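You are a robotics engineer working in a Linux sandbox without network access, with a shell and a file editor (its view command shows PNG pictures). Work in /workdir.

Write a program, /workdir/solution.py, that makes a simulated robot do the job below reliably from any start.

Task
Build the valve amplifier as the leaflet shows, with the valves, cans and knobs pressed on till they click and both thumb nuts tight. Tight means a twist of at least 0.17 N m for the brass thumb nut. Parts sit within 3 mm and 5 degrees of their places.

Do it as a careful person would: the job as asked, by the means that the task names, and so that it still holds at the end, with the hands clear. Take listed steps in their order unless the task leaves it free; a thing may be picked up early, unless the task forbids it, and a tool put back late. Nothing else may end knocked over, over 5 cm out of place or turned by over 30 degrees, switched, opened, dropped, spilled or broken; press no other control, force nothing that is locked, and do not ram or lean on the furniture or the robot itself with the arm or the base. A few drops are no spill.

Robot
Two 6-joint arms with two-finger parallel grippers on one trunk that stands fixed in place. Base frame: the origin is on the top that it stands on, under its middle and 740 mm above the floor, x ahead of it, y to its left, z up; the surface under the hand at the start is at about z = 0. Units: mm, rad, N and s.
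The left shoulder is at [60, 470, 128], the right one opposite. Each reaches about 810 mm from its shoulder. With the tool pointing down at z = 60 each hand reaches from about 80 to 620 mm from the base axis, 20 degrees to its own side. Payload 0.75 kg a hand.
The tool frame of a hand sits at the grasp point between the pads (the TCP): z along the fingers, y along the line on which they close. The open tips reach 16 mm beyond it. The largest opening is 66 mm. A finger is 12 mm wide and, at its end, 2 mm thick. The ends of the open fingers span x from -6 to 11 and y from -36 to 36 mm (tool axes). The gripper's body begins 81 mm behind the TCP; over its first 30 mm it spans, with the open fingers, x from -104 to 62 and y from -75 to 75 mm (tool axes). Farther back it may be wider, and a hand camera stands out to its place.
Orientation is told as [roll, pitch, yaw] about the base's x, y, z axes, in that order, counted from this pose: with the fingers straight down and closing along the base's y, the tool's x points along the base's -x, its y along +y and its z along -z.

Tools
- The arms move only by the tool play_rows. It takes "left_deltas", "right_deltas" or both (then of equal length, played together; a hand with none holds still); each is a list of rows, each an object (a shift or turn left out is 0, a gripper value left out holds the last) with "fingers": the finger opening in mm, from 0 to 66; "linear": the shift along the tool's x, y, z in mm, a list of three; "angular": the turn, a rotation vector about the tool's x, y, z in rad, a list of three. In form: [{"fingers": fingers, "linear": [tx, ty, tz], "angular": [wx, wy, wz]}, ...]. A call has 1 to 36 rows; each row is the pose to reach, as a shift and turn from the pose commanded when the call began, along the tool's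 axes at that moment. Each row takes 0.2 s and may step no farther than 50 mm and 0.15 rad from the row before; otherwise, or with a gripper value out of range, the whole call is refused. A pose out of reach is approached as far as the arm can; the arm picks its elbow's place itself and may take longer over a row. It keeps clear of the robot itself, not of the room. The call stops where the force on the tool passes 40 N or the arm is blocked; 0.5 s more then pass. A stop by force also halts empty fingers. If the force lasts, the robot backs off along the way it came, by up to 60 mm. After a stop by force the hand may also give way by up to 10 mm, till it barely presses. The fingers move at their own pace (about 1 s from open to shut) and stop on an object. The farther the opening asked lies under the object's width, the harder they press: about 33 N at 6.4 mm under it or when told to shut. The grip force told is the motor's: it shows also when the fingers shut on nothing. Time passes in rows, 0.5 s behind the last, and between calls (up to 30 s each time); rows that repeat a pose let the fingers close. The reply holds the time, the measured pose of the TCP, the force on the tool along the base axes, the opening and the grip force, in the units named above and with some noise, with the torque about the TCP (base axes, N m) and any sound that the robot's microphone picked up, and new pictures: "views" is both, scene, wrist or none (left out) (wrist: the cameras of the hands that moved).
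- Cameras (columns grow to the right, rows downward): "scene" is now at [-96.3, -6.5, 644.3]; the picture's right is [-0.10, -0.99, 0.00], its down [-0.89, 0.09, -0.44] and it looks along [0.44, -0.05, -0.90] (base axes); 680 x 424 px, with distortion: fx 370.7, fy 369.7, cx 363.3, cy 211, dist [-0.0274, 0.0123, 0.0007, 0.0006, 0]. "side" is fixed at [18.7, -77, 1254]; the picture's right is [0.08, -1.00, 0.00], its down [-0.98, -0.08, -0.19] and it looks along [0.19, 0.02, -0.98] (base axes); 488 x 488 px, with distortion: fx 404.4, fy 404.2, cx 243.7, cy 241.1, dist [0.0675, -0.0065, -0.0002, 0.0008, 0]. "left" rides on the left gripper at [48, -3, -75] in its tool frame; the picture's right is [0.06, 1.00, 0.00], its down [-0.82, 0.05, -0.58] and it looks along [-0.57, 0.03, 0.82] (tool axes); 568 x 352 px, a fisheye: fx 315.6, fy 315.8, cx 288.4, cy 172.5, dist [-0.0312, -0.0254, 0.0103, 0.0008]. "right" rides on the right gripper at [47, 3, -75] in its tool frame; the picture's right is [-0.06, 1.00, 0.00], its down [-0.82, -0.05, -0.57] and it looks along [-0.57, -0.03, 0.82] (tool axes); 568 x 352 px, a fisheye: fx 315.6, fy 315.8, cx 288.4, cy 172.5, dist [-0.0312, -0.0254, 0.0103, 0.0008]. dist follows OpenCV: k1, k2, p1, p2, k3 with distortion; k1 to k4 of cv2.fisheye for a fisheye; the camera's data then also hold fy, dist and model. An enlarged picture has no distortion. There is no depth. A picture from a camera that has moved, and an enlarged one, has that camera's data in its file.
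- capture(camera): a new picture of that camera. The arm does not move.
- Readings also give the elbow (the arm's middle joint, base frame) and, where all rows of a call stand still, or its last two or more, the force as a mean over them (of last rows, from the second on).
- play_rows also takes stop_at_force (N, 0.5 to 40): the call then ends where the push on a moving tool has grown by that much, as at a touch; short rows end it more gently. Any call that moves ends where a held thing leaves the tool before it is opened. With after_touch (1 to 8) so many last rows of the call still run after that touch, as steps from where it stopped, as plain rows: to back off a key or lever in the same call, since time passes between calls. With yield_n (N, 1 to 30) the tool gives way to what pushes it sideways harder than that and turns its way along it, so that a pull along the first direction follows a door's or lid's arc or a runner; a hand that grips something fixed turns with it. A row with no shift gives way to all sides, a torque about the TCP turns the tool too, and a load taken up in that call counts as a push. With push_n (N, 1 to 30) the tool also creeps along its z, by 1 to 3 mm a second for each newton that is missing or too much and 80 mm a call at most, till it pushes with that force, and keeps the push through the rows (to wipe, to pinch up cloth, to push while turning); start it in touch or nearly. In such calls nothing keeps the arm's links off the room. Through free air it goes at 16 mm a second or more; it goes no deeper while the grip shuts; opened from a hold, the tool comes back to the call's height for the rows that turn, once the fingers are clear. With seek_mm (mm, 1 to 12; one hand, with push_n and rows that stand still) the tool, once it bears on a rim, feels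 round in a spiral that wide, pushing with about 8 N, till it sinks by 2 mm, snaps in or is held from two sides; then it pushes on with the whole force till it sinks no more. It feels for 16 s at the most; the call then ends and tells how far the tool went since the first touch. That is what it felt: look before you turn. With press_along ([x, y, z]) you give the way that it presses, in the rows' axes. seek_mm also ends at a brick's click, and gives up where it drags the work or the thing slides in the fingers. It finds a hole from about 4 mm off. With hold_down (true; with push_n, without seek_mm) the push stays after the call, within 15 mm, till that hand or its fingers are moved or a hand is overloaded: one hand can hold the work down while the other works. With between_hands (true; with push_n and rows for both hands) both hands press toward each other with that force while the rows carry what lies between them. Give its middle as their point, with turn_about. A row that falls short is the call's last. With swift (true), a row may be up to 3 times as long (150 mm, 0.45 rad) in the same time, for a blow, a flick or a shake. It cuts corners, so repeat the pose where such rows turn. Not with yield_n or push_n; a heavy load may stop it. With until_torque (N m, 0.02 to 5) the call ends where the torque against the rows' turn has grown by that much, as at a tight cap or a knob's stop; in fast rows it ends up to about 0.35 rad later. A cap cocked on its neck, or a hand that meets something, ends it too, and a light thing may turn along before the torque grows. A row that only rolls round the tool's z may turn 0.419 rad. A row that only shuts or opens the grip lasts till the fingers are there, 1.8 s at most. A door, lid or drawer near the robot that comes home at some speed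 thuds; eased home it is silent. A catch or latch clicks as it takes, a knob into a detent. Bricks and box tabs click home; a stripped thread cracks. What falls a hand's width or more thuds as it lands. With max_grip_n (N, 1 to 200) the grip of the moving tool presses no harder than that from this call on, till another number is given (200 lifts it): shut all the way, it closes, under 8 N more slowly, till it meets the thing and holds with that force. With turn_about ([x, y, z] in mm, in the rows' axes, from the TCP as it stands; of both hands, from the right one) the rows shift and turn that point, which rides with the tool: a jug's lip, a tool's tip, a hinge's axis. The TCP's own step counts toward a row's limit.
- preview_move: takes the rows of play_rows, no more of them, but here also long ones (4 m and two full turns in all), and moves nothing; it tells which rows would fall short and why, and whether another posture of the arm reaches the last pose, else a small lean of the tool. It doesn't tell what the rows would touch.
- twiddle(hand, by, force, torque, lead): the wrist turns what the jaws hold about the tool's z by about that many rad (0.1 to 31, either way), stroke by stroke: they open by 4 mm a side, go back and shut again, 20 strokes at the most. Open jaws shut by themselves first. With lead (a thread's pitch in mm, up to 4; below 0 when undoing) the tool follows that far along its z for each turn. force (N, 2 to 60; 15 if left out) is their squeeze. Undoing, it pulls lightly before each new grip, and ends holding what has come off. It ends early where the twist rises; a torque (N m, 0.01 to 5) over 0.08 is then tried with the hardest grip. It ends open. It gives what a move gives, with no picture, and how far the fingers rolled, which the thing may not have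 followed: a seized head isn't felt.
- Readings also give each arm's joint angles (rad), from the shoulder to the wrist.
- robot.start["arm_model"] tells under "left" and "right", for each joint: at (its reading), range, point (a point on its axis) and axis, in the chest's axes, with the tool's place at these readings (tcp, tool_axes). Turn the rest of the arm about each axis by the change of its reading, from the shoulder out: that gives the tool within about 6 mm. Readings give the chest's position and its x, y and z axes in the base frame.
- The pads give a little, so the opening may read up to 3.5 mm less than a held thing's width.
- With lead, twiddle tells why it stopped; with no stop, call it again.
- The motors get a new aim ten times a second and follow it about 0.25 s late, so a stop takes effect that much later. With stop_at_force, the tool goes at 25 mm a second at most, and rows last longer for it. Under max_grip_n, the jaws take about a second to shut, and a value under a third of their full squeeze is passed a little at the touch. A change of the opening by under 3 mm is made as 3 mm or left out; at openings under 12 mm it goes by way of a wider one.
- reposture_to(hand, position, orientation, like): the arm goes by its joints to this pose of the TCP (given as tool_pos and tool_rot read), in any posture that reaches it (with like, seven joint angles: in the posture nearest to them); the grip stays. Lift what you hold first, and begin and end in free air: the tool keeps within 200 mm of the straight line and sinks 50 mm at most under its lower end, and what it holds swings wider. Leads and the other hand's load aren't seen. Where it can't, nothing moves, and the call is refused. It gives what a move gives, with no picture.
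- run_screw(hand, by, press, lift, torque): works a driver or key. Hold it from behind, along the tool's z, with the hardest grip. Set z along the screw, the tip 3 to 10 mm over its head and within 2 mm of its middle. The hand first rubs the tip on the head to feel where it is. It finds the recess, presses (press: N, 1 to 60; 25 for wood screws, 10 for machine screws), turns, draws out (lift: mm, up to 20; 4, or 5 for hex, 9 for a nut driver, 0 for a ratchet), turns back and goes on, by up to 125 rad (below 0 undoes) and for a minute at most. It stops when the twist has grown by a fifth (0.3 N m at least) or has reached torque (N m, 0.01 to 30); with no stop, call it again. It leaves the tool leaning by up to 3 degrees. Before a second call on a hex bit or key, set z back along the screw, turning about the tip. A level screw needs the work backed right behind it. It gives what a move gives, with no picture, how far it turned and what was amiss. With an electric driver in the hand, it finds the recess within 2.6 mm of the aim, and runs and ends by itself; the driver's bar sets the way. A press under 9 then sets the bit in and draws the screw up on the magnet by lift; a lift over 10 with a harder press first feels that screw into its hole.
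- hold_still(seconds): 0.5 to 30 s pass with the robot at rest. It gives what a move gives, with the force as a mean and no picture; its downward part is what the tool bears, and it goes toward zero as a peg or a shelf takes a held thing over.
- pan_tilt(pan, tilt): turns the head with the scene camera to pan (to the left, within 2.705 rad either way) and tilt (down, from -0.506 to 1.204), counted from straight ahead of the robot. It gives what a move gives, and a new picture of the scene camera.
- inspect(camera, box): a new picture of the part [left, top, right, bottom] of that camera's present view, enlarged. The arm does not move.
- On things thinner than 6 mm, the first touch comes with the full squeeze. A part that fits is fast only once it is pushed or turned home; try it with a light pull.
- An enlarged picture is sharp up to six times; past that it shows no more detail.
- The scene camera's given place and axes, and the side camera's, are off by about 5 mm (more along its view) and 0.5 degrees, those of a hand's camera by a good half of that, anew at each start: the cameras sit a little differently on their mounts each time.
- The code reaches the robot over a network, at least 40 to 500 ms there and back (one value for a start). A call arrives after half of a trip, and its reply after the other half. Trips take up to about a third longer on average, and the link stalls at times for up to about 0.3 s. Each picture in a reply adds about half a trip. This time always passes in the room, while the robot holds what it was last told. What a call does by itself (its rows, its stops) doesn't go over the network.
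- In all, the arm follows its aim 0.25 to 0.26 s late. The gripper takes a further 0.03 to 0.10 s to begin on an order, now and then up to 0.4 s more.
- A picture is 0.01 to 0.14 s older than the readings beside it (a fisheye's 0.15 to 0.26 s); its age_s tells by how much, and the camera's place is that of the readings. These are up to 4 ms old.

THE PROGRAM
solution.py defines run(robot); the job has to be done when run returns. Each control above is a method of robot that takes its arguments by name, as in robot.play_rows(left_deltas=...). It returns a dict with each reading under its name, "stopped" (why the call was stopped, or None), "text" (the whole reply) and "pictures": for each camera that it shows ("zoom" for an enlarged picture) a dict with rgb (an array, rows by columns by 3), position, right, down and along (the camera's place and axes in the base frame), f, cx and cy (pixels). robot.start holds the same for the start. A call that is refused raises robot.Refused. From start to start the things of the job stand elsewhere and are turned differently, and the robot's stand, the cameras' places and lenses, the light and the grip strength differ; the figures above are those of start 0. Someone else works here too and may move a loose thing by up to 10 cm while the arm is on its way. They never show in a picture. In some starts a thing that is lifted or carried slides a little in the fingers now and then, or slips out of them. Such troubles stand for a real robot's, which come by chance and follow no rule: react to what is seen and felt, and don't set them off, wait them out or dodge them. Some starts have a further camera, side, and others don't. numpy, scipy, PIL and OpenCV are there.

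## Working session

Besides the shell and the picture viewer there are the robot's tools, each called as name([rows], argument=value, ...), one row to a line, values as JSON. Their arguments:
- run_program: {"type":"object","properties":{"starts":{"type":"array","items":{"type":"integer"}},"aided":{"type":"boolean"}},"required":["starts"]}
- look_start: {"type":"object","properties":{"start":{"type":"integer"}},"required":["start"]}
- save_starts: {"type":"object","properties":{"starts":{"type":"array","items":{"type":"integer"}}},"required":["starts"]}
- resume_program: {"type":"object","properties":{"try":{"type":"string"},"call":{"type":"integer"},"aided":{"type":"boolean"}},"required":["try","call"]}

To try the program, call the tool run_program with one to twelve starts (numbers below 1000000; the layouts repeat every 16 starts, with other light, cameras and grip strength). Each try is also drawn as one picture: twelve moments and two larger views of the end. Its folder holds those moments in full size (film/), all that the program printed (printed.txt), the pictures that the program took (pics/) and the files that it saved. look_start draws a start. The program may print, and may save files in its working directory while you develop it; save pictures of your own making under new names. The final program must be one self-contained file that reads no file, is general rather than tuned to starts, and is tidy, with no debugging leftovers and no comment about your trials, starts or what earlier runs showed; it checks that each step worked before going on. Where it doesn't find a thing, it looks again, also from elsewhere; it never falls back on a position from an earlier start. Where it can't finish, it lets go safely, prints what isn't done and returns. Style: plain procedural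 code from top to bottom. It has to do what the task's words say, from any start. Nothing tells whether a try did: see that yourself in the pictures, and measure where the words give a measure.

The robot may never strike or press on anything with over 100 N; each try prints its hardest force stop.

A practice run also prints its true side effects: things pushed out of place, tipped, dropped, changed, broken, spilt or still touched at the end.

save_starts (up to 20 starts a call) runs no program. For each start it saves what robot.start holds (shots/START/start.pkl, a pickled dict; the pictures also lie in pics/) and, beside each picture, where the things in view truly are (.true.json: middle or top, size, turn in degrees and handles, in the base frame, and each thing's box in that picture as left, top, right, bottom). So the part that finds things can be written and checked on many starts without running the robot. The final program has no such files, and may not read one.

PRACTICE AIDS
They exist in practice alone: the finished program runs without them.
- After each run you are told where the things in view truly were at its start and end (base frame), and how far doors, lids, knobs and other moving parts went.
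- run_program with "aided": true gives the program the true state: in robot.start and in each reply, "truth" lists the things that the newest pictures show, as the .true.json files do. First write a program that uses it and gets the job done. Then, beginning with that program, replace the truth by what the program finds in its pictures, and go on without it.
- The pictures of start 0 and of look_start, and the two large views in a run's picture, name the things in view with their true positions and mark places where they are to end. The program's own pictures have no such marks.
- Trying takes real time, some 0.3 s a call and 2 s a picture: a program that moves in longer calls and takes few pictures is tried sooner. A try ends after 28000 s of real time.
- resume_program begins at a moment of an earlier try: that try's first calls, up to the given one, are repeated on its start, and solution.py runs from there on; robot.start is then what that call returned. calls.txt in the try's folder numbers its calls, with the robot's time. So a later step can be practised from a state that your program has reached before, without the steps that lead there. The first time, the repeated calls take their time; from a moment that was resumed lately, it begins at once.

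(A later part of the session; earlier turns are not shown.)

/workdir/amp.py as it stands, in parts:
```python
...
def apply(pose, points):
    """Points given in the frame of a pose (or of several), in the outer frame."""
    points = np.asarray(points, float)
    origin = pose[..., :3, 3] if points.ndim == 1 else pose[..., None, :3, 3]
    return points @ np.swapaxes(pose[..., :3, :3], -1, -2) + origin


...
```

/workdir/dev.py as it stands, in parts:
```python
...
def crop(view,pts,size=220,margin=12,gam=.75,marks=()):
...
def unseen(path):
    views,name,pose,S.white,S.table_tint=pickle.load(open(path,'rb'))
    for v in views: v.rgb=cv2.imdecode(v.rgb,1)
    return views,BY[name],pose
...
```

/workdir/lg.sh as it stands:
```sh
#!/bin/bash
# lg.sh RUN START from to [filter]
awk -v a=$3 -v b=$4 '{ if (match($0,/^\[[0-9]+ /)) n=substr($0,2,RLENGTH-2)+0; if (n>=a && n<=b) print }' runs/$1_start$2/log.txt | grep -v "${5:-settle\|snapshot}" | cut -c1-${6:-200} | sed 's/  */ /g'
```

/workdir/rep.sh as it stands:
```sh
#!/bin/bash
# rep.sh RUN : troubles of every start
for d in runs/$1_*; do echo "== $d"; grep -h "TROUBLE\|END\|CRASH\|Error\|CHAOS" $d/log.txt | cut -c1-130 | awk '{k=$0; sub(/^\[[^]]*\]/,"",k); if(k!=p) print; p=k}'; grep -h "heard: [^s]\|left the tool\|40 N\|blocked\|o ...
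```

run_program(starts=[12,13,14,15,39,40,41,42,43,49,52,48])

```text
start 12: the program ran to its end; ended at 2021 s after 1125 calls; force stops 0; side effects: none; picture: runs/032_start12/film.png
truly, at the start (base frame, mm): amplifier chassis middle [315.0, -100.0, 57.0], turned -90.0 degrees; valve guard middle [483.0, -131.0, 19.0], turned -93.0 degrees; output transformer middle [473.0, -415.0, 25.0], turned -20.0 degrees; valve shield middle [396.0, -384.0, 33.0], turned -88.0 degrees; guard spacer middle [499.0, -349.0, 26.0], turned 119.0 degrees; output transformer middle [445.0, -507.0, 25.0], turned -79.0 degrees; valve shield middle [305.0, -455.0, 33.0], turned 83.0 degrees; guard spacer middle [157.0, -300.0, 26.0], turned -27.0 degrees; rectifier valve middle [495.0, 270.0, 16.0], turned 139.0 degrees; capacitor can middle [230.0, 131.0, 15.0], turned 179.0 degrees; capacitor can middle [121.0, -16.0, 15.0], turned -97.0 degrees; input valve middle [148.0, 194.0, 15.0], turned 135.0 degrees; input valve middle [290.0, 340.0, 15.0], turned -87.0 degrees; power valve middle [534.0, 151.0, 15.0], turned -4.0 degrees; power valve middle [420.0, 312.0, 15.0], turned 180.0 degrees; brass thumb nut middle [343.0, -376.0, 7.0], turned -174.0 degrees
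truly, at the end (base frame, mm): amplifier chassis middle [315.0, -100.0, 57.0], turned -90.0 degrees; valve guard middle [306.0, -101.0, 99.0], turned -90.0 degrees; output transformer middle [376.0, -220.0, 70.0], turned 90.0 degrees; valve shield middle [307.0, -70.0, 78.0], turned -77.0 degrees; guard spacer middle [307.0, -242.0, 71.0], turned 92.0 degrees; output transformer middle [376.0, 21.0, 70.0], turned -90.0 degrees; valve shield middle [307.0, -129.0, 78.0], turned 152.0 degrees; guard spacer middle [307.0, 43.0, 71.0], turned 133.0 degrees; rectifier valve middle [377.0, -100.0, 96.0], turned 41.0 degrees; capacitor can middle [377.0, -152.0, 82.0], turned 143.0 degrees; capacitor can middle [377.0, -48.0, 82.0], turned 23.0 degrees; input valve middle [307.0, -70.0, 81.0], turned 63.0 degrees; input valve middle [307.0, -130.0, 81.0], turned 76.0 degrees; power valve middle [307.0, -188.0, 91.0], turned 81.0 degrees; power valve middle [307.0, -12.0, 91.0], turned 88.0 degrees; brass thumb nut middle [307.0, -243.0, 109.0], turned 173.0 degrees
True

start 13: the program ran to its end; ended at 2064 s after 1114 calls; force stops 0; side effects: none; picture: runs/032_start13/film.png
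truly, at the start (base frame, mm): amplifier chassis middle [247.0, -119.0, 57.0], turned -88.0 degrees; valve guard middle [398.0, -104.0, 19.0], turned -89.0 degrees; output transformer middle [539.0, -362.0, 25.0], turned -171.0 degrees; valve shield middle [322.0, -391.0, 33.0], turned 177.0 degrees; guard spacer middle [199.0, -442.0, 26.0], turned 86.0 degrees; output transformer middle [397.0, -411.0, 25.0], turned -89.0 degrees; valve shield middle [357.0, -491.0, 33.0], turned -130.0 degrees; guard spacer middle [381.0, -306.0, 26.0], turned 174.0 degrees; rectifier valve middle [69.0, 102.0, 16.0], turned 89.0 degrees; capacitor can middle [229.0, 335.0, 15.0], turned 108.0 degrees; capacitor can middle [440.0, 100.0, 15.0], turned 101.0 degrees; input valve middle [489.0, 172.0, 15.0], turned 177.0 degrees; input valve middle [510.0, 253.0, 15.0], turned -141.0 degrees; power valve middle [329.0, 320.0, 15.0], turned 176.0 degrees; power valve middle [120.0, 264.0, 15.0], turned 123.0 degrees; brass thumb nut middle [207.0, -387.0, 7.0], turned -7.0 degrees
truly, at the end (base frame, mm): amplifier chassis middle [247.0, -119.0, 57.0], turned -88.0 degrees; valve guard middle [239.0, -119.0, 99.0], turned 92.0 degrees; output transformer middle [311.0, -237.0, 70.0], turned -88.0 degrees; valve shield middle [238.0, -89.0, 78.0], turned 138.0 degrees; guard spacer middle [234.0, 23.0, 71.0], turned 144.0 degrees; output transformer middle [304.0, 2.0, 70.0], turned -88.0 degrees; valve shield middle [239.0, -149.0, 78.0], turned -78.0 degrees; guard spacer middle [243.0, -262.0, 71.0], turned -155.0 degrees; rectifier valve middle [309.0, -117.0, 96.0], turned 151.0 degrees; capacitor can middle [307.0, -65.0, 82.0], turned 23.0 degrees; capacitor can middle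 [310.0, -169.0, 82.0], turned 13.0 degrees; input valve middle [239.0, -149.0, 81.0], turned 27.0 degrees; input valve middle [238.0, -89.0, 81.0], turned -2.0 degrees; power valve middle [236.0, -31.0, 91.0], turned 129.0 degrees; power valve middle [241.0, -207.0, 91.0], turned 132.0 degrees; brass thumb nut middle [234.0, 23.0, 109.0], turned -40.0 degrees
True

start 14: the program ran to its end; ended at 2211 s after 1133 calls; force stops 0; side effects: none; picture: runs/032_start14/film.png
truly, at the start (base frame, mm): amplifier chassis middle [315.0, -100.0, 57.0], turned -90.0 degrees; valve guard middle [478.0, -100.0, 19.0], turned -90.0 degrees; output transformer middle [316.0, -435.0, 25.0], turned 177.0 degrees; valve shield middle [583.0, -430.0, 33.0], turned -175.0 degrees; guard spacer middle [204.0, -409.0, 26.0], turned -56.0 degrees; output transformer middle [139.0, -276.0, 25.0], turned -167.0 degrees; valve shield middle [444.0, -317.0, 33.0], turned -85.0 degrees; guard spacer middle [338.0, -325.0, 26.0], turned 10.0 degrees; rectifier valve middle [515.0, 103.0, 32.0], turned -110.0 degrees; capacitor can middle [374.0, 198.0, 43.0], turned -132.0 degrees; capacitor can middle [508.0, 204.0, 15.0], turned -123.0 degrees; input valve middle [614.0, 191.0, 15.0], turned -14.0 degrees; input valve middle [500.0, 336.0, 14.0], turned 68.0 degrees; power valve middle [200.0, 159.0, 15.0], turned 32.0 degrees; power valve middle [226.0, 330.0, 15.0], turned -74.0 degrees; brass thumb nut middle [390.0, -384.0, 7.0], turned -73.0 degrees
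truly, at the end (base frame, mm): amplifier chassis middle [315.0, -100.0, 57.0], turned -90.0 degrees; valve guard middle [308.0, -99.0, 99.0], turned 90.0 degrees; output transformer middle [377.0, 21.0, 70.0], turned 90.0 degrees; valve shield middle [306.0, -130.0, 78.0], turned -166.0 degrees; guard spacer middle [307.0, 43.0, 71.0], turned 165.0 degrees; output transformer middle [376.0, -219.0, 70.0], turned -90.0 degrees; valve shield middle [306.0, -70.0, 78.0], turned -45.0 degrees; guard spacer middle [307.0, -243.0, 71.0], turned 49.0 degrees; rectifier valve middle [377.0, -100.0, 96.0], turned 128.0 degrees; capacitor can middle [377.0, -152.0, 82.0], turned -142.0 degrees; capacitor can middle [377.0, -48.0, 82.0], turned -1.0 degrees; input valve middle [307.0, -130.0, 81.0], turned -19.0 degrees; input valve middle [307.0, -70.0, 81.0], turned 20.0 degrees; power valve middle [307.0, -188.0, 91.0], turned 79.0 degrees; power valve middle [307.0, -12.0, 91.0], turned 101.0 degrees; brass thumb nut middle [307.0, 43.0, 109.0], turned 149.0 degrees
True

start 15: the program ran to its end; ended at 3017 s after 1312 calls; force stops 0; side effects: none; picture: runs/032_start15/film.png
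truly, at the start (base frame, mm): amplifier chassis middle [315.0, -100.0, 57.0], turned -90.0 degrees; valve guard middle [481.0, -113.0, 19.0], turned -89.0 degrees; output transformer middle [601.0, -417.0, 25.0], turned -104.0 degrees; valve shield middle [391.0, -322.0, 33.0], turned 70.0 degrees; guard spacer middle [306.0, -477.0, 26.0], turned -130.0 degrees; output transformer middle [488.0, -362.0, 25.0], turned -129.0 degrees; valve shield middle [529.0, -483.0, 33.0], turned 6.0 degrees; guard spacer middle [174.0, -116.0, 26.0], turned -15.0 degrees; rectifier valve middle [350.0, 326.0, 16.0], turned -52.0 degrees; capacitor can middle [207.0, 251.0, 15.0], turned -87.0 degrees; capacitor can middle [535.0, 160.0, 15.0], turned -94.0 degrees; input valve middle [110.0, 45.0, 15.0], turned -156.0 degrees; input valve middle [456.0, 82.0, 14.0], turned -63.0 degrees; power valve middle [501.0, 245.0, 19.0], turned -18.0 degrees; power valve middle [539.0, 306.0, 15.0], turned 137.0 degrees; brass thumb nut middle [398.0, -481.0, 7.0], turned 105.0 degrees
truly, at the end (base frame, mm): amplifier chassis middle [315.0, -100.0, 57.0], turned -90.0 degrees; valve guard middle [307.0, -99.0, 99.0], turned -90.0 degrees; output transformer middle [376.0, -219.0, 70.0], turned -90.0 degrees; valve shield middle [307.0, -69.0, 78.0], turned 91.0 degrees; guard spacer middle [307.0, -243.0, 71.0], turned -58.0 degrees; output transformer middle [377.0, 20.0, 70.0], turned 90.0 degrees; valve shield middle [306.0, -130.0, 78.0], turned 25.0 degrees; guard spacer middle [308.0, 43.0, 71.0], turned 11.0 degrees; rectifier valve middle [377.0, -100.0, 96.0], turned 79.0 degrees; capacitor can middle [377.0, -48.0, 82.0], turned 7.0 degrees; capacitor can middle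 [377.0, -152.0, 82.0], turned -14.0 degrees; input valve middle [307.0, -70.0, 81.0], turned 68.0 degrees; input valve middle [307.0, -130.0, 81.0], turned 8.0 degrees; power valve middle [307.0, -188.0, 91.0], turned 40.0 degrees; power valve middle [307.0, -12.0, 91.0], turned 97.0 degrees; brass thumb nut middle [307.0, -243.0, 109.0], turned 67.0 degrees
True

start 39: the program ran to its end; ended at 2120 s after 1144 calls; force stops 0; side effects: none; picture: runs/032_start39/film.png
truly, at the start (base frame, mm): amplifier chassis middle [315.0, -100.0, 57.0], turned -90.0 degrees; valve guard middle [464.0, -96.0, 19.0], turned -91.0 degrees; output transformer middle [433.0, -419.0, 25.0], turned 59.0 degrees; valve shield middle [578.0, -461.0, 33.0], turned 70.0 degrees; guard spacer middle [508.0, -324.0, 26.0], turned -113.0 degrees; output transformer middle [598.0, -372.0, 25.0], turned -175.0 degrees; valve shield middle [319.0, -434.0, 33.0], turned -153.0 degrees; guard spacer middle [146.0, -140.0, 26.0], turned 131.0 degrees; rectifier valve middle [407.0, 312.0, 16.0], turned -26.0 degrees; capacitor can middle [231.0, 194.0, 20.0], turned 175.0 degrees; capacitor can middle [508.0, 206.0, 15.0], turned -48.0 degrees; input valve middle [623.0, 185.0, 15.0], turned 99.0 degrees; input valve middle [299.0, 345.0, 15.0], turned 79.0 degrees; power valve middle [219.0, 112.0, 19.0], turned -178.0 degrees; power valve middle [126.0, 5.0, 15.0], turned 108.0 degrees; brass thumb nut middle [360.0, -348.0, 7.0], turned -10.0 degrees
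truly, at the end (base frame, mm): amplifier chassis middle [315.0, -100.0, 57.0], turned -90.0 degrees; valve guard middle [307.0, -101.0, 99.0], turned 90.0 degrees; output transformer middle [376.0, 21.0, 70.0], turned -90.0 degrees; valve shield middle [307.0, -129.0, 78.0], turned 110.0 degrees; guard spacer middle [307.0, -243.0, 71.0], turned -143.0 degrees; output transformer middle [377.0, -219.0, 70.0], turned -90.0 degrees; valve shield middle [308.0, -69.0, 78.0], turned -103.0 degrees; guard spacer middle [307.0, 43.0, 71.0], turned 153.0 degrees; rectifier valve middle [377.0, -100.0, 96.0], turned 81.0 degrees; capacitor can middle [377.0, -152.0, 82.0], turned -10.0 degrees; capacitor can middle [377.0, -48.0, 82.0], turned -127.0 degrees; input valve middle [307.0, -130.0, 81.0], turned 10.0 degrees; input valve middle [307.0, -70.0, 81.0], turned 107.0 degrees; power valve middle [307.0, -188.0, 91.0], turned 71.0 degrees; power valve middle [307.0, -12.0, 91.0], turned 100.0 degrees; brass thumb nut middle [307.0, 43.0, 109.0], turned -72.0 degrees
True

start 40: the program ran to its end; ended at 2768 s after 1381 calls; force stops 0; side effects: none; picture: runs/032_start40/film.png
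truly, at the start (base frame, mm): amplifier chassis middle [315.0, -100.0, 57.0], turned -90.0 degrees; valve guard middle [483.0, -70.0, 19.0], turned -90.0 degrees; output transformer middle [473.0, -508.0, 25.0], turned 106.0 degrees; valve shield middle [574.0, -379.0, 33.0], turned -49.0 degrees; guard spacer middle [491.0, -342.0, 26.0], turned -134.0 degrees; output transformer middle [472.0, -418.0, 25.0], turned -68.0 degrees; valve shield middle [307.0, -434.0, 33.0], turned 23.0 degrees; guard spacer middle [217.0, -399.0, 26.0], turned -99.0 degrees; rectifier valve middle [228.0, 326.0, 16.0], turned -177.0 degrees; capacitor can middle [558.0, 180.0, 15.0], turned -112.0 degrees; capacitor can middle [116.0, 52.0, 15.0], turned 64.0 degrees; input valve middle [192.0, 230.0, 15.0], turned -138.0 degrees; input valve middle [420.0, 350.0, 15.0], turned 101.0 degrees; power valve middle [231.0, 129.0, 15.0], turned -43.0 degrees; power valve middle [302.0, 186.0, 52.0], turned 132.0 degrees; brass thumb nut middle [367.0, -436.0, 7.0], turned 115.0 degrees
truly, at the end (base frame, mm): amplifier chassis middle [315.0, -100.0, 57.0], turned -90.0 degrees; valve guard middle [307.0, -99.0, 99.0], turned -90.0 degrees; output transformer middle [377.0, -220.0, 70.0], turned 90.0 degrees; valve shield middle [307.0, -130.0, 78.0], turned -2.0 degrees; guard spacer middle [307.0, 43.0, 71.0], turned -149.0 degrees; output transformer middle [377.0, 21.0, 70.0], turned 90.0 degrees; valve shield middle [306.0, -69.0, 78.0], turned -177.0 degrees; guard spacer middle [306.0, -243.0, 71.0], turned -36.0 degrees; rectifier valve middle [377.0, -100.0, 96.0], turned 166.0 degrees; capacitor can middle [376.0, -152.0, 82.0], turned -10.0 degrees; capacitor can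 middle [377.0, -48.0, 82.0], turned 1.0 degrees; input valve middle [307.0, -70.0, 81.0], turned -49.0 degrees; input valve middle [306.0, -130.0, 81.0], turned -1.0 degrees; power valve middle [307.0, -12.0, 91.0], turned 90.0 degrees; power valve middle [306.0, -188.0, 91.0], turned -21.0 degrees; brass thumb nut middle [201.0, -45.0, 7.0], turned -157.0 degrees
True

start 41: the program ran to its end; ended at 2164 s after 1120 calls; force stops 0; side effects: none; picture: runs/032_start41/film.png
truly, at the start (base frame, mm): amplifier chassis middle [295.0, -129.0, 57.0], turned 89.0 degrees; valve guard middle [473.0, -103.0, 19.0], turned -88.0 degrees; output transformer middle [654.0, -369.0, 25.0], turned 121.0 degrees; valve shield middle [490.0, -390.0, 33.0], turned -100.0 degrees; guard spacer middle [338.0, -422.0, 26.0], turned 149.0 degrees; output transformer middle [271.0, -398.0, 25.0], turned 41.0 degrees; valve shield middle [190.0, -457.0, 33.0], turned 109.0 degrees; guard spacer middle [418.0, -444.0, 26.0], turned -91.0 degrees; rectifier valve middle [484.0, 115.0, 16.0], turned -92.0 degrees; capacitor can middle [504.0, 307.0, 15.0], turned 15.0 degrees; capacitor can middle [509.0, 235.0, 15.0], turned 78.0 degrees; input valve middle [527.0, 172.0, 15.0], turned -174.0 degrees; input valve middle [246.0, 142.0, 15.0], turned -148.0 degrees; power valve middle [138.0, 13.0, 15.0], turned -112.0 degrees; power valve middle [170.0, 259.0, 15.0], turned -159.0 degrees; brass thumb nut middle [145.0, -334.0, 7.0], turned 113.0 degrees
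truly, at the end (base frame, mm): amplifier chassis middle [295.0, -129.0, 57.0], turned 89.0 degrees; valve guard middle [303.0, -130.0, 99.0], turned -91.0 degrees; output transformer middle [235.0, -9.0, 70.0], turned -91.0 degrees; valve shield middle [302.0, -160.0, 78.0], turned -51.0 degrees; guard spacer middle [306.0, 14.0, 71.0], turned 168.0 degrees; output transformer middle [231.0, -249.0, 70.0], turned 89.0 degrees; valve shield middle [304.0, -99.0, 78.0], turned 58.0 degrees; guard spacer middle [301.0, -272.0, 71.0], turned -89.0 degrees; rectifier valve middle [233.0, -128.0, 96.0], turned 65.0 degrees; capacitor can middle [232.0, -180.0, 82.0], turned 19.0 degrees; capacitor can middle [234.0, -76.0, 82.0], turned -21.0 degrees; input valve middle [303.0, -99.0, 81.0], turned 16.0 degrees; input valve middle [302.0, -159.0, 81.0], turned 34.0 degrees; power valve middle [304.0, -41.0, 91.0], turned 109.0 degrees; power valve middle [302.0, -217.0, 91.0], turned 43.0 degrees; brass thumb nut middle [305.0, 14.0, 109.0], turned -15.0 degrees
True

start 42: the program ran to its end; ended at 2179 s after 1177 calls; force stops 0; side effects: none; picture: runs/032_start42/film.png
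truly, at the start (base frame, mm): amplifier chassis middle [313.0, -98.0, 57.0], turned -86.0 degrees; valve guard middle [479.0, -100.0, 19.0], turned -89.0 degrees; output transformer middle [437.0, -341.0, 25.0], turned -37.0 degrees; valve shield middle [262.0, -472.0, 33.0], turned -174.0 degrees; guard spacer middle [191.0, -429.0, 26.0], turned -23.0 degrees; output transformer middle [301.0, -380.0, 25.0], turned 147.0 degrees; valve shield middle [587.0, -458.0, 33.0], turned -104.0 degrees; guard spacer middle [165.0, -347.0, 26.0], turned -48.0 degrees; rectifier valve middle [402.0, 332.0, 16.0], turned 44.0 degrees; capacitor can middle [232.0, 292.0, 15.0], turned 53.0 degrees; capacitor can middle [496.0, 277.0, 15.0], turned -89.0 degrees; input valve middle [593.0, 235.0, 15.0], turned 164.0 degrees; input valve middle [439.0, 195.0, 42.0], turned 78.0 degrees; power valve middle [497.0, 136.0, 15.0], turned 118.0 degrees; power valve middle [210.0, 163.0, 15.0], turned -119.0 degrees; brass thumb nut middle [96.0, -311.0, 7.0], turned 158.0 degrees
truly, at the end (base frame, mm): amplifier chassis middle [313.0, -98.0, 57.0], turned -86.0 degrees; valve guard middle [305.0, -98.0, 99.0], turned -86.0 degrees; output transformer middle [367.0, 26.0, 70.0], turned 94.0 degrees; valve shield middle [303.0, -68.0, 78.0], turned -89.0 degrees; guard spacer middle [315.0, -241.0, 71.0], turned 60.0 degrees; output transformer middle [383.0, -213.0, 70.0], turned 94.0 degrees; valve shield middle [307.0, -127.0, 78.0], turned -120.0 degrees; guard spacer middle [296.0, 45.0, 71.0], turned 126.0 degrees; rectifier valve middle [375.0, -94.0, 96.0], turned 26.0 degrees; capacitor can middle [372.0, -42.0, 82.0], turned 14.0 degrees; capacitor can middle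 [379.0, -145.0, 82.0], turned 3.0 degrees; input valve middle [303.0, -68.0, 81.0], turned 10.0 degrees; input valve middle [307.0, -128.0, 81.0], turned -90.0 degrees; power valve middle [311.0, -186.0, 91.0], turned 23.0 degrees; power valve middle [299.0, -10.0, 91.0], turned 44.0 degrees; brass thumb nut middle [315.0, -241.0, 109.0], turned -35.0 degrees
True

start 43: the program ran to its end; ended at 1935 s after 1066 calls; force stops 0; side effects: none; picture: runs/032_start43/film.png
truly, at the start (base frame, mm): amplifier chassis middle [320.0, -95.0, 57.0], turned -86.0 degrees; valve guard middle [480.0, -114.0, 19.0], turned -90.0 degrees; output transformer middle [334.0, -375.0, 25.0], turned 72.0 degrees; valve shield middle [239.0, -358.0, 33.0], turned 61.0 degrees; guard spacer middle [143.0, -122.0, 26.0], turned 158.0 degrees; output transformer middle [505.0, -473.0, 25.0], turned -176.0 degrees; valve shield middle [534.0, -362.0, 33.0], turned -130.0 degrees; guard spacer middle [68.0, -297.0, 26.0], turned 24.0 degrees; rectifier valve middle [436.0, 308.0, 16.0], turned -111.0 degrees; capacitor can middle [503.0, 106.0, 15.0], turned -54.0 degrees; capacitor can middle [365.0, 131.0, 43.0], turned -71.0 degrees; input valve middle [181.0, 263.0, 14.0], turned -142.0 degrees; input valve middle [522.0, 203.0, 15.0], turned 126.0 degrees; power valve middle [523.0, 259.0, 15.0], turned -176.0 degrees; power valve middle [192.0, 191.0, 15.0], turned -25.0 degrees; brass thumb nut middle [363.0, -528.0, 7.0], turned 117.0 degrees
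truly, at the end (base frame, mm): amplifier chassis middle [320.0, -94.0, 57.0], turned -86.0 degrees; valve guard middle [312.0, -95.0, 99.0], turned -86.0 degrees; output transformer middle [373.0, 30.0, 70.0], turned -86.0 degrees; valve shield middle [310.0, -64.0, 78.0], turned 51.0 degrees; guard spacer middle [303.0, 48.0, 71.0], turned 171.0 degrees; output transformer middle [390.0, -209.0, 70.0], turned -86.0 degrees; valve shield middle [315.0, -124.0, 78.0], turned -47.0 degrees; guard spacer middle [322.0, -238.0, 71.0], turned -40.0 degrees; rectifier valve middle [382.0, -90.0, 96.0], turned -29.0 degrees; capacitor can middle [379.0, -38.0, 82.0], turned 23.0 degrees; capacitor can middle [386.0, -142.0, 82.0], turned -112.0 degrees; input valve middle [310.0, -65.0, 81.0], turned 45.0 degrees; input valve middle [315.0, -125.0, 81.0], turned -2.0 degrees; power valve middle [318.0, -183.0, 91.0], turned 36.0 degrees; power valve middle [307.0, -7.0, 91.0], turned 75.0 degrees; brass thumb nut middle [303.0, 48.0, 109.0], turned 92.0 degrees
True

start 49: the program ran to its end; ended at 2065 s after 1040 calls; force stops 0; side effects: none; picture: runs/032_start49/film.png
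truly, at the start (base frame, mm): amplifier chassis middle [315.0, -150.0, 57.0], turned -90.0 degrees; valve guard middle [479.0, -157.0, 19.0], turned -94.0 degrees; output transformer middle [283.0, -392.0, 25.0], turned 19.0 degrees; valve shield middle [583.0, -433.0, 33.0], turned 173.0 degrees; guard spacer middle [99.0, -230.0, 26.0], turned -61.0 degrees; output transformer middle [470.0, -503.0, 25.0], turned -172.0 degrees; valve shield middle [229.0, -459.0, 33.0], turned -176.0 degrees; guard spacer middle [354.0, -446.0, 26.0], turned 21.0 degrees; rectifier valve middle [80.0, -95.0, 16.0], turned 90.0 degrees; capacitor can middle [179.0, 96.0, 15.0], turned -47.0 degrees; capacitor can middle [488.0, 82.0, 20.0], turned -4.0 degrees; input valve middle [148.0, 227.0, 14.0], turned 138.0 degrees; input valve middle [425.0, 280.0, 15.0], turned -110.0 degrees; power valve middle [169.0, -22.0, 45.0], turned 164.0 degrees; power valve middle [530.0, 159.0, 15.0], turned 89.0 degrees; brass thumb nut middle [447.0, -375.0, 7.0], turned -110.0 degrees
truly, at the end (base frame, mm): amplifier chassis middle [315.0, -150.0, 57.0], turned -90.0 degrees; valve guard middle [306.0, -150.0, 99.0], turned -90.0 degrees; output transformer middle [376.0, -30.0, 70.0], turned 90.0 degrees; valve shield middle [307.0, -179.0, 78.0], turned -147.0 degrees; guard spacer middle [307.0, -293.0, 71.0], turned -95.0 degrees; output transformer middle [376.0, -269.0, 70.0], turned 90.0 degrees; valve shield middle [307.0, -119.0, 78.0], turned 144.0 degrees; guard spacer middle [307.0, -7.0, 71.0], turned 22.0 degrees; rectifier valve middle [377.0, -150.0, 96.0], turned 55.0 degrees; capacitor can middle [377.0, -98.0, 82.0], turned -1.0 degrees; capacitor can middle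 [377.0, -202.0, 82.0], turned 9.0 degrees; input valve middle [307.0, -180.0, 81.0], turned 96.0 degrees; input valve middle [307.0, -120.0, 81.0], turned 34.0 degrees; power valve middle [307.0, -62.0, 91.0], turned 145.0 degrees; power valve middle [307.0, -238.0, 91.0], turned 26.0 degrees; brass thumb nut middle [307.0, -7.0, 109.0], turned -45.0 degrees
True

start 52: the program ran to its end; ended at 2599 s after 1252 calls; force stops 0; side effects: none; picture: runs/032_start52/film.png
truly, at the start (base frame, mm): amplifier chassis middle [197.0, -178.0, 57.0], turned -180.0 degrees; valve guard middle [456.0, -125.0, 19.0], turned -89.0 degrees; output transformer middle [472.0, -394.0, 25.0], turned 161.0 degrees; valve shield middle [400.0, -489.0, 33.0], turned -13.0 degrees; guard spacer middle [296.0, -444.0, 26.0], turned -164.0 degrees; output transformer middle [203.0, -474.0, 25.0], turned 4.0 degrees; valve shield middle [195.0, -383.0, 33.0], turned -14.0 degrees; guard spacer middle [449.0, -318.0, 26.0], turned -84.0 degrees; rectifier valve middle [201.0, 12.0, 16.0], turned -161.0 degrees; capacitor can middle [302.0, 312.0, 15.0], turned 139.0 degrees; capacitor can middle [571.0, 184.0, 15.0], turned -148.0 degrees; input valve middle [222.0, 182.0, 14.0], turned 96.0 degrees; input valve middle [155.0, 232.0, 15.0], turned -119.0 degrees; power valve middle [112.0, -5.0, 15.0], turned -87.0 degrees; power valve middle [358.0, 37.0, 15.0], turned -47.0 degrees; brass thumb nut middle [552.0, -432.0, 7.0], turned -139.0 degrees
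truly, at the end (base frame, mm): amplifier chassis middle [197.0, -179.0, 57.0], turned -180.0 degrees; valve guard middle [196.0, -170.0, 99.0], turned 0.0 degrees; output transformer middle [318.0, -239.0, 70.0], turned -180.0 degrees; valve shield middle [227.0, -171.0, 78.0], turned 46.0 degrees; guard spacer middle [340.0, -169.0, 71.0], turned -112.0 degrees; output transformer middle [78.0, -241.0, 70.0], turned -179.0 degrees; valve shield middle [166.0, -171.0, 78.0], turned 97.0 degrees; guard spacer middle [54.0, -171.0, 71.0], turned -12.0 degrees; rectifier valve middle [197.0, -241.0, 96.0], turned 114.0 degrees; capacitor can middle [249.0, -240.0, 82.0], turned 92.0 degrees; capacitor can middle [145.0, -241.0, 82.0], turned 90.0 degrees; input valve middle [167.0, -171.0, 81.0], turned -169.0 degrees; input valve middle [227.0, -170.0, 81.0], turned 86.0 degrees; power valve middle [285.0, -170.0, 91.0], turned 38.0 degrees; power valve middle [109.0, -171.0, 91.0], turned 82.0 degrees; brass thumb nut middle [54.0, -172.0, 109.0], turned -85.0 degrees
True

start 48: the program ran to its end; ended at 2125 s after 1060 calls; force stops 0; side effects: none; picture: runs/032_start48/film.png
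truly, at the start (base frame, mm): amplifier chassis middle [247.0, -153.0, 57.0], turned -178.0 degrees; valve guard middle [478.0, -101.0, 19.0], turned -93.0 degrees; output transformer middle [507.0, -389.0, 25.0], turned 93.0 degrees; valve shield middle [346.0, -376.0, 33.0], turned -163.0 degrees; guard spacer middle [311.0, -477.0, 26.0], turned -139.0 degrees; output transformer middle [615.0, -507.0, 25.0], turned -157.0 degrees; valve shield middle [190.0, -410.0, 33.0], turned 74.0 degrees; guard spacer middle [361.0, -287.0, 26.0], turned -63.0 degrees; rectifier valve middle [208.0, 152.0, 16.0], turned 64.0 degrees; capacitor can middle [451.0, 79.0, 15.0], turned -7.0 degrees; capacitor can middle [468.0, 304.0, 15.0], turned 89.0 degrees; input valve middle [222.0, 7.0, 15.0], turned -71.0 degrees; input valve middle [142.0, 108.0, 15.0], turned 65.0 degrees; power valve middle [351.0, 23.0, 15.0], turned -11.0 degrees; power valve middle [252.0, 139.0, 15.0], turned 163.0 degrees; brass thumb nut middle [230.0, -340.0, 7.0], turned -162.0 degrees
truly, at the end (base frame, mm): amplifier chassis middle [247.0, -153.0, 57.0], turned -178.0 degrees; valve guard middle [247.0, -145.0, 99.0], turned 2.0 degrees; output transformer middle [368.0, -210.0, 70.0], turned -178.0 degrees; valve shield middle [216.0, -147.0, 78.0], turned -151.0 degrees; guard spacer middle [389.0, -140.0, 71.0], turned 163.0 degrees; output transformer middle [128.0, -219.0, 70.0], turned 2.0 degrees; valve shield middle [276.0, -143.0, 78.0], turned 56.0 degrees; guard spacer middle [104.0, -150.0, 71.0], turned -36.0 degrees; rectifier valve middle [249.0, -215.0, 96.0], turned 32.0 degrees; capacitor can middle [197.0, -217.0, 82.0], turned 53.0 degrees; capacitor can middle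 [301.0, -213.0, 82.0], turned 126.0 degrees; input valve middle [276.0, -144.0, 81.0], turned 71.0 degrees; input valve middle [216.0, -146.0, 81.0], turned 106.0 degrees; power valve middle [334.0, -142.0, 91.0], turned 92.0 degrees; power valve middle [158.0, -148.0, 91.0], turned 141.0 degrees; brass thumb nut middle [103.0, -150.0, 109.0], turned -152.0 degrees
True
```

```bash
cd /workdir; ./rep.sh 032 170; grep -c MISSED runs/032_*/log.txt
```

```text
== runs/032_start12
[827 1458s] TROUBLE the thumb nut has been moved 
[1125 2021s] END 18 real 1698.87 cpu 186.05
== runs/032_start13
[1114 2064s] END 18 real 1762.38 cpu 199.59
== runs/032_start14
[837 1612s] TROUBLE the thumb nut is not where it was thought to be 
[1133 2211s] END 18 real 1781.08 cpu 192.86
== runs/032_start15
[76 189s] TROUBLE the output transformer has been moved 
[570 1325s] TROUBLE the fingers met something before they were round the input valve 
[1312 3017s] END 18 real 2240.01 cpu 328.14
== runs/032_start39
[208 385s] TROUBLE the capacitor can has been moved 
[715 1324s] TROUBLE the guard spacer is not where it was thought to be 
[1144 2120s] END 18 real 1822.19 cpu 230.21
== runs/032_start40
[81 182s] TROUBLE the output transformer slipped out of the right hand 
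[570 1239s] TROUBLE the input valve slipped out of the left hand 
[732 1564s] TROUBLE the valve shield slipped out of the right hand 
[968 2048s] TROUBLE the thumb nut slipped out of the right hand 
[1144 2410s] TROUBLE there is no room to grip the thumb nut 
[1381 2767s] END 15 real 2086.44 cpu 316.37
81  {'right': 5} t=181.6 stopped in row 5 (right hand): the held thing left the tool; the commanded  
570  {'left': 18} t=1238.8 stopped in row 13 (left hand): the held thing left the tool; the commanded  
732  {'right': 24} t=1564.3 stopped in row 5 (right hand): the held thing left the tool; the commanded  heard: thud
968  {'right': 29} t=2048.1 stopped in row 29 (right hand): the held thing left the tool; the commanded 
1015  {'right': 6} t=2124.6 stopped in row 6 (right hand): the held thing left the tool; the commanded  
== runs/032_start41
[154 302s] TROUBLE the fingers met something before they were round the rectifier valve 
[373 726s] TROUBLE the power valve has been moved 
[1120 2164s] END 18 real 1880.76 cpu 266.83
== runs/032_start42
[828 1559s] TROUBLE there is no room to grip the thumb nut 
[1177 2179s] END 18 real 1911.91 cpu 272.43
== runs/032_start43
[1066 1935s] END 18 real 1708.39 cpu 197.17
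== runs/032_start48
[1060 2124s] END 18 real 1742.51 cpu 183.06
== runs/032_start49
[447 888s] TROUBLE the input valve has been moved 
[1040 2065s] END 18 real 1727.58 cpu 207.97
== runs/032_start52
[362 735s] TROUBLE the power valve slipped out of the left hand 
[687 1404s] TROUBLE the valve shield is not where it was thought to be 
[1252 2599s] END 18 real 2066.95 cpu 305.77
362  {'left': 18} t=735.4 stopped in row 15 (left hand): the held thing left the tool; the commanded  
runs/032_start12/log.txt:1
runs/032_start13/log.txt:4
runs/032_start14/log.txt:0
runs/032_start15/log.txt:0
runs/032_start39/log.txt:0
runs/032_start40/log.txt:1
runs/032_start41/log.txt:1
runs/032_start42/log.txt:1
runs/032_start43/log.txt:0
runs/032_start48/log.txt:0
runs/032_start49/log.txt:0
runs/032_start52/log.txt:3
```

```bash
cd /workdir && ./lg.sh 032 40 955 1400 "settle\|snapshot\|travel" 190 | grep -v " stroke " | head -70; grep -n " stroke " runs/032_start40/log.txt | cut -c1-150 | head -60 | awk 'NR%3==1'
```

```text
[958 2030s] last look 0.59 [-0.02 -0.14 0.09]
[961 2036s] reached [2.47 0.55 0.23] True
[962 2037s] closed right 23.80 [-2.16 -1.09 17.66]
[967 2039s] set down right [140. -50. 2.] [0. 0. 1.] 67.00 [-0. 0. -1.]
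[968 2048s] PRINT Trouble: the thumb nut slipped out of the right hand
[968 2048s] TROUBLE the thumb nut slipped out of the right hand 
[981 2057s] survey [('thumb nut', [374, -373, 2], 0.65), ('thumb nut', [205, -44, 2], 0.45), ('knob', [167, -249, 9], 0.61), ('knob', [392, -322, 9], 0.61)]
[987 2072s] examined thumb nut 0.56 56.93 5 [ 370.5 -369.68 7.35] [-3.65 3.55 5.35] [0. 0.01 1. ]
[993 2086s] examined thumb nut 0.45 39.80 5 [201.86 -44.24 2.09] [-2.78 -0.01 0.09] [-0. 0. 1.]
[999 2097s] examined thumb nut 0.58 58.89 5 [ 370.29 -369.7 7.17] [-0.21 -0.02 -0.17] [-0. 0.01 1. ]
[1001 2097s] grip right to move it 19.00 lean 0.00 0.01 room 12.14 12.14 28.19 cost 22.00 reach 0.56 22
[1004 2104s] last look 0.54 [-0.07 -0.06 -0.06]
[1007 2110s] reached [ 0.7 -0.73 0.53] True
[1008 2111s] closed right 24.00 [-0.88 0.41 17.96]
[1013 2113s] set down right [150. 0. 2.] [0. 0. 1.] 67.00 [-0. 0. -1.]
[1015 2125s] PRINT Trouble: the thumb nut slipped out of the right hand
[1015 2125s] TROUBLE the thumb nut slipped out of the right hand 
[1028 2134s] survey [('thumb nut', [155, 1, 2], 0.6), ('thumb nut', [205, -44, 2], 0.42), ('knob', [392, -322, 9], 0.62), ('knob', [167, -249, 9], 0.61)]
[1034 2152s] examined thumb nut 0.52 49.17 5 [153.53 0.67 7.38] [-1.6 -0.15 5.38] [ 0. -0. 1.]
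[1041 2171s] examined thumb nut 0.45 39.73 5 [202.09 -43.93 2.42] [-2.51 0.33 0.42] [-0. 0. 1.]
[1048 2189s] examined thumb nut 0.55 54.03 5 [153.56 0.55 7.39] [ 0.03 -0.11 0.01] [ 0.01 -0. 1. ]
[1050 2189s] grip left to fit it 19.00 lean 0.00 0.01 room 20.47 13.16 25.36 cost 0.00 reach 0.61 66
[1054 2198s] last look 0.61 [-0.16 0.05 0.02]
[1057 2204s] reached [ 1.2 -0.06 -0.88] True
[1058 2205s] closed left 23.50 [-1.61 -0.43 19.16]
[1059 2207s] turn 3.01 2.47 0.60 [-1.04 0.5 1.21 -0.03 1.44 -1.59]
[1062 2211s] held left [0.42 0.59] [-0.21 1.24 0.99 -0. -0.02 -0. ] [0.5, 0.49, 0.49, 0.5, 0.47]
[1067 2223s] lowered [-0.07 0.6 4.33] stopped in row 3 ( [0.2, 0.9, 1.3]
[1068 2225s] pushed [] [-0.08 0.54 4.13] None [0.8, -0.5, 8.4] 23.50 0
[1126 2380s] tighten 0.26 [0.18 0.17 0.22 0.21 0.3 0.27] 23.50
[1135 2394s] examined thumb nut 0.54 53.33 5 [307.94 44.42 109.25] [-0.01 0.22 0.25] [0. 0. 1.]
[1135 2394s] seat thumb nut [-0.22 -0.02 0.25] [-0. 0. 1.] 1.00
[1135 2394s] seat thumb nut [-0.22 -0.02 0.25] [-0. 0. 1.] 1.00
[1135 2394s] ===== 15 thumb nut
[1142 2410s] examined thumb nut 0.46 40.66 5 [202.29 -43.99 2.36] [ 0.2 -0.06 -0.06] [-0. 0. 1.]
[1144 2410s] grip right to fit it 19.00 lean 0.00 0.00 room -62.93 -62.93 -62.93 cost 0.00 reach 0.48 64
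[1144 2410s] PRINT Trouble: there is no room to grip the thumb nut
[1144 2410s] TROUBLE there is no room to grip the thumb nut 
[1156 2421s] survey [('thumb nut', [205, -44, 2], 0.42), ('knob', [392, -322, 9], 0.62), ('knob', [167, -249, 9], 0.61)]
[1162 2437s] examined thumb nut 0.48 43.79 5 [202.33 -43.85 2.19] [-2.32 0.42 0.19] [-0. 0. 1.]
[1168 2448s] examined thumb nut 0.45 38.82 5 [202.04 -43.76 2.4 ] [-0.29 0.09 0.21] [-0. -0. 1.]
[1170 2448s] grip right to fit it 19.00 lean 0.00 0.00 room -62.61 -62.61 -62.61 cost 0.00 reach 0.69 342
[1170 2448s] PRINT Trouble: there is no room to grip the thumb nut
[1170 2448s] TROUBLE there is no room to grip the thumb nut 
[1182 2458s] survey [('thumb nut', [205, -44, 2], 0.43), ('knob', [392, -322, 9], 0.62), ('knob', [167, -249, 9], 0.61)]
[1188 2475s] examined thumb nut 0.43 36.14 5 [202.43 -43.89 1.91] [-2.17 0.37 -0.09] [-0. 0. 1.]
[1194 2486s] examined thumb nut 0.46 40.27 5 [202.1 -43.97 2.4 ] [-0.33 -0.08 0.5 ] [-0.01 -0. 1. ]
[1196 2486s] grip right to fit it 19.00 lean 0.00 0.01 room -62.85 -62.85 -62.85 cost 0.00 reach 0.69 297
[1196 2486s] PRINT Trouble: there is no room to grip the thumb nut
[1196 2486s] TROUBLE there is no room to grip the thumb nut 
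[1208 2497s] survey [('thumb nut', [205, -44, 2], 0.43), ('knob', [392, -322, 9], 0.61), ('knob', [167, -249, 9], 0.61)]
[1214 2514s] examined thumb nut 0.46 40.98 5 [202.09 -43.85 2.83] [-2.44 0.38 0.83] [-0. -0. 1.]
[1220 2525s] examined thumb nut 0.46 40.51 5 [202.42 -44.04 2.73] [ 0.33 -0.19 -0.11] [-0. -0. 1.]
[1222 2525s] grip right to fit it 19.00 lean 0.00 0.00 room -55.79 -55.79 -55.79 cost 0.00 reach 0.69 141
[1222 2525s] PRINT Trouble: there is no room to grip the thumb nut
[1222 2525s] TROUBLE there is no room to grip the thumb nut 
[1234 2536s] survey [('thumb nut', [205, -44, 2], 0.42), ('knob', [392, -322, 9], 0.62), ('knob', [167, -249, 9], 0.61)]
[1240 2553s] examined thumb nut 0.47 42.94 5 [202.24 -43.96 2.35] [-2.39 0.31 0.36] [0. 0.01 1. ]
[1246 2564s] examined thumb nut 0.46 41.85 5 [202.25 -43.89 2.69] [0.01 0.07 0.34] [-0. 0. 1.]
[1248 2564s] grip right to fit it 19.00 lean 0.00 0.00 room -56.39 -56.39 -56.39 cost 0.00 reach 0.69 208
[1248 2564s] PRINT Trouble: there is no room to grip the thumb nut
[1248 2564s] TROUBLE there is no room to grip the thumb nut 
[1260 2574s] survey [('thumb nut', [205, -44, 2], 0.43), ('knob', [392, -322, 9], 0.61), ('knob', [167, -249, 9], 0.61)]
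[1266 2592s] examined thumb nut 0.46 40.72 5 [202.16 -43.73 2.52] [-2.41 0.53 0.52] [-0. 0. 1.]
[1272 2604s] examined thumb nut 0.44 37.57 5 [202.09 -43.98 2.5 ] [-0.07 -0.25 -0.02] [-0. -0. 1.]
[1274 2604s] grip right to fit it 19.00 lean 0.00 0.01 room -60.94 -60.94 -60.94 cost 0.00 reach 0.69 348
[1274 2604s] PRINT Trouble: there is no room to grip the thumb nut
[1274 2604s] TROUBLE there is no room to grip the thumb nut 
[1286 2614s] survey [('thumb nut', [205, -44, 2], 0.43), ('knob', [392, -322, 9], 0.62), ('knob', [167, -249, 9], 0.61)]
[1292 2631s] examined thumb nut 0.46 40.57 5 [201.91 -44.03 2.36] [-2.7 0.22 0.36] [-0. 0. 1.]
730:[1070 2233s] stroke 0 True 1.59 -0.01 [ 1.63  0.46 23.42] 23.20
739:[1089 2284s] stroke 3 True 1.60 -0.06 [-0.07 -0.7  20.32] 23.50
745:[1104 2328s] stroke 6 True 1.60 -0.04 [-0.58 -0.7  19.32] 23.20
752:[1120 2372s] stroke 9 False -0.89 -0.25 [ 0.82 -0.71 19.54] 23.20
```

View /workdir/runs/032_start40/film.png

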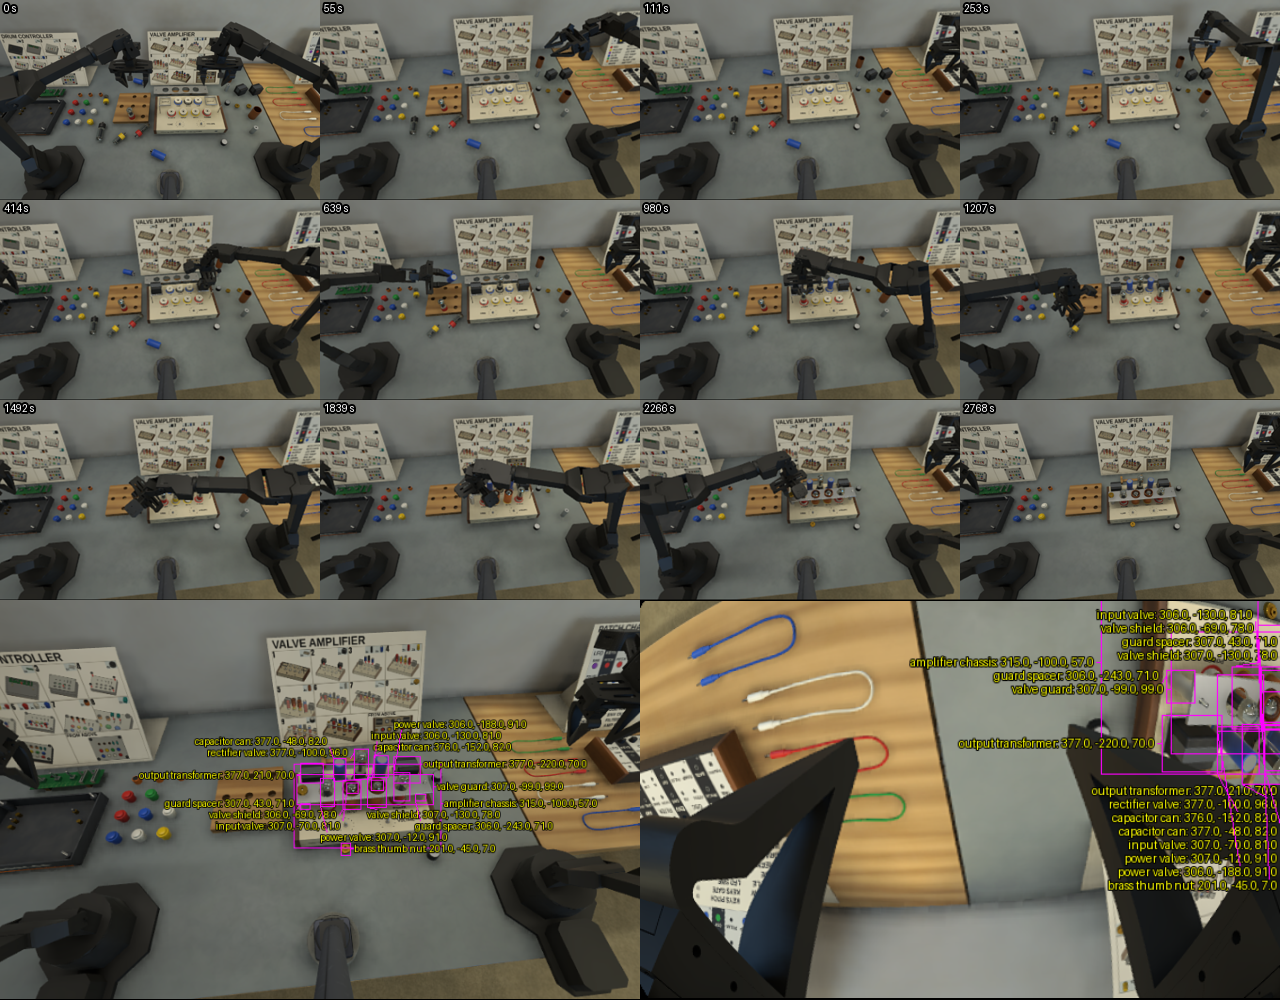

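```bash
cd /workdir && cat > c4.py <<'EOF'
import glob,builtins
from dev import *
import amp
ims=[]
for f in ['0993','1041','1034','1135']:
    views,kind,pose=unseen(f'runs/032_start40/seen/{f}_examine.pkl')
    for v in views:
        ims.append(crop(v,amp.apply(pose,kind.corners),300,10))
cv2.imwrite('v/a.png',np.vstack([np.hstack(ims[:4]),np.hstack(ims[4:])])[...,::-1])
EOF
python3 c4.py
```

```text
(no output)
```

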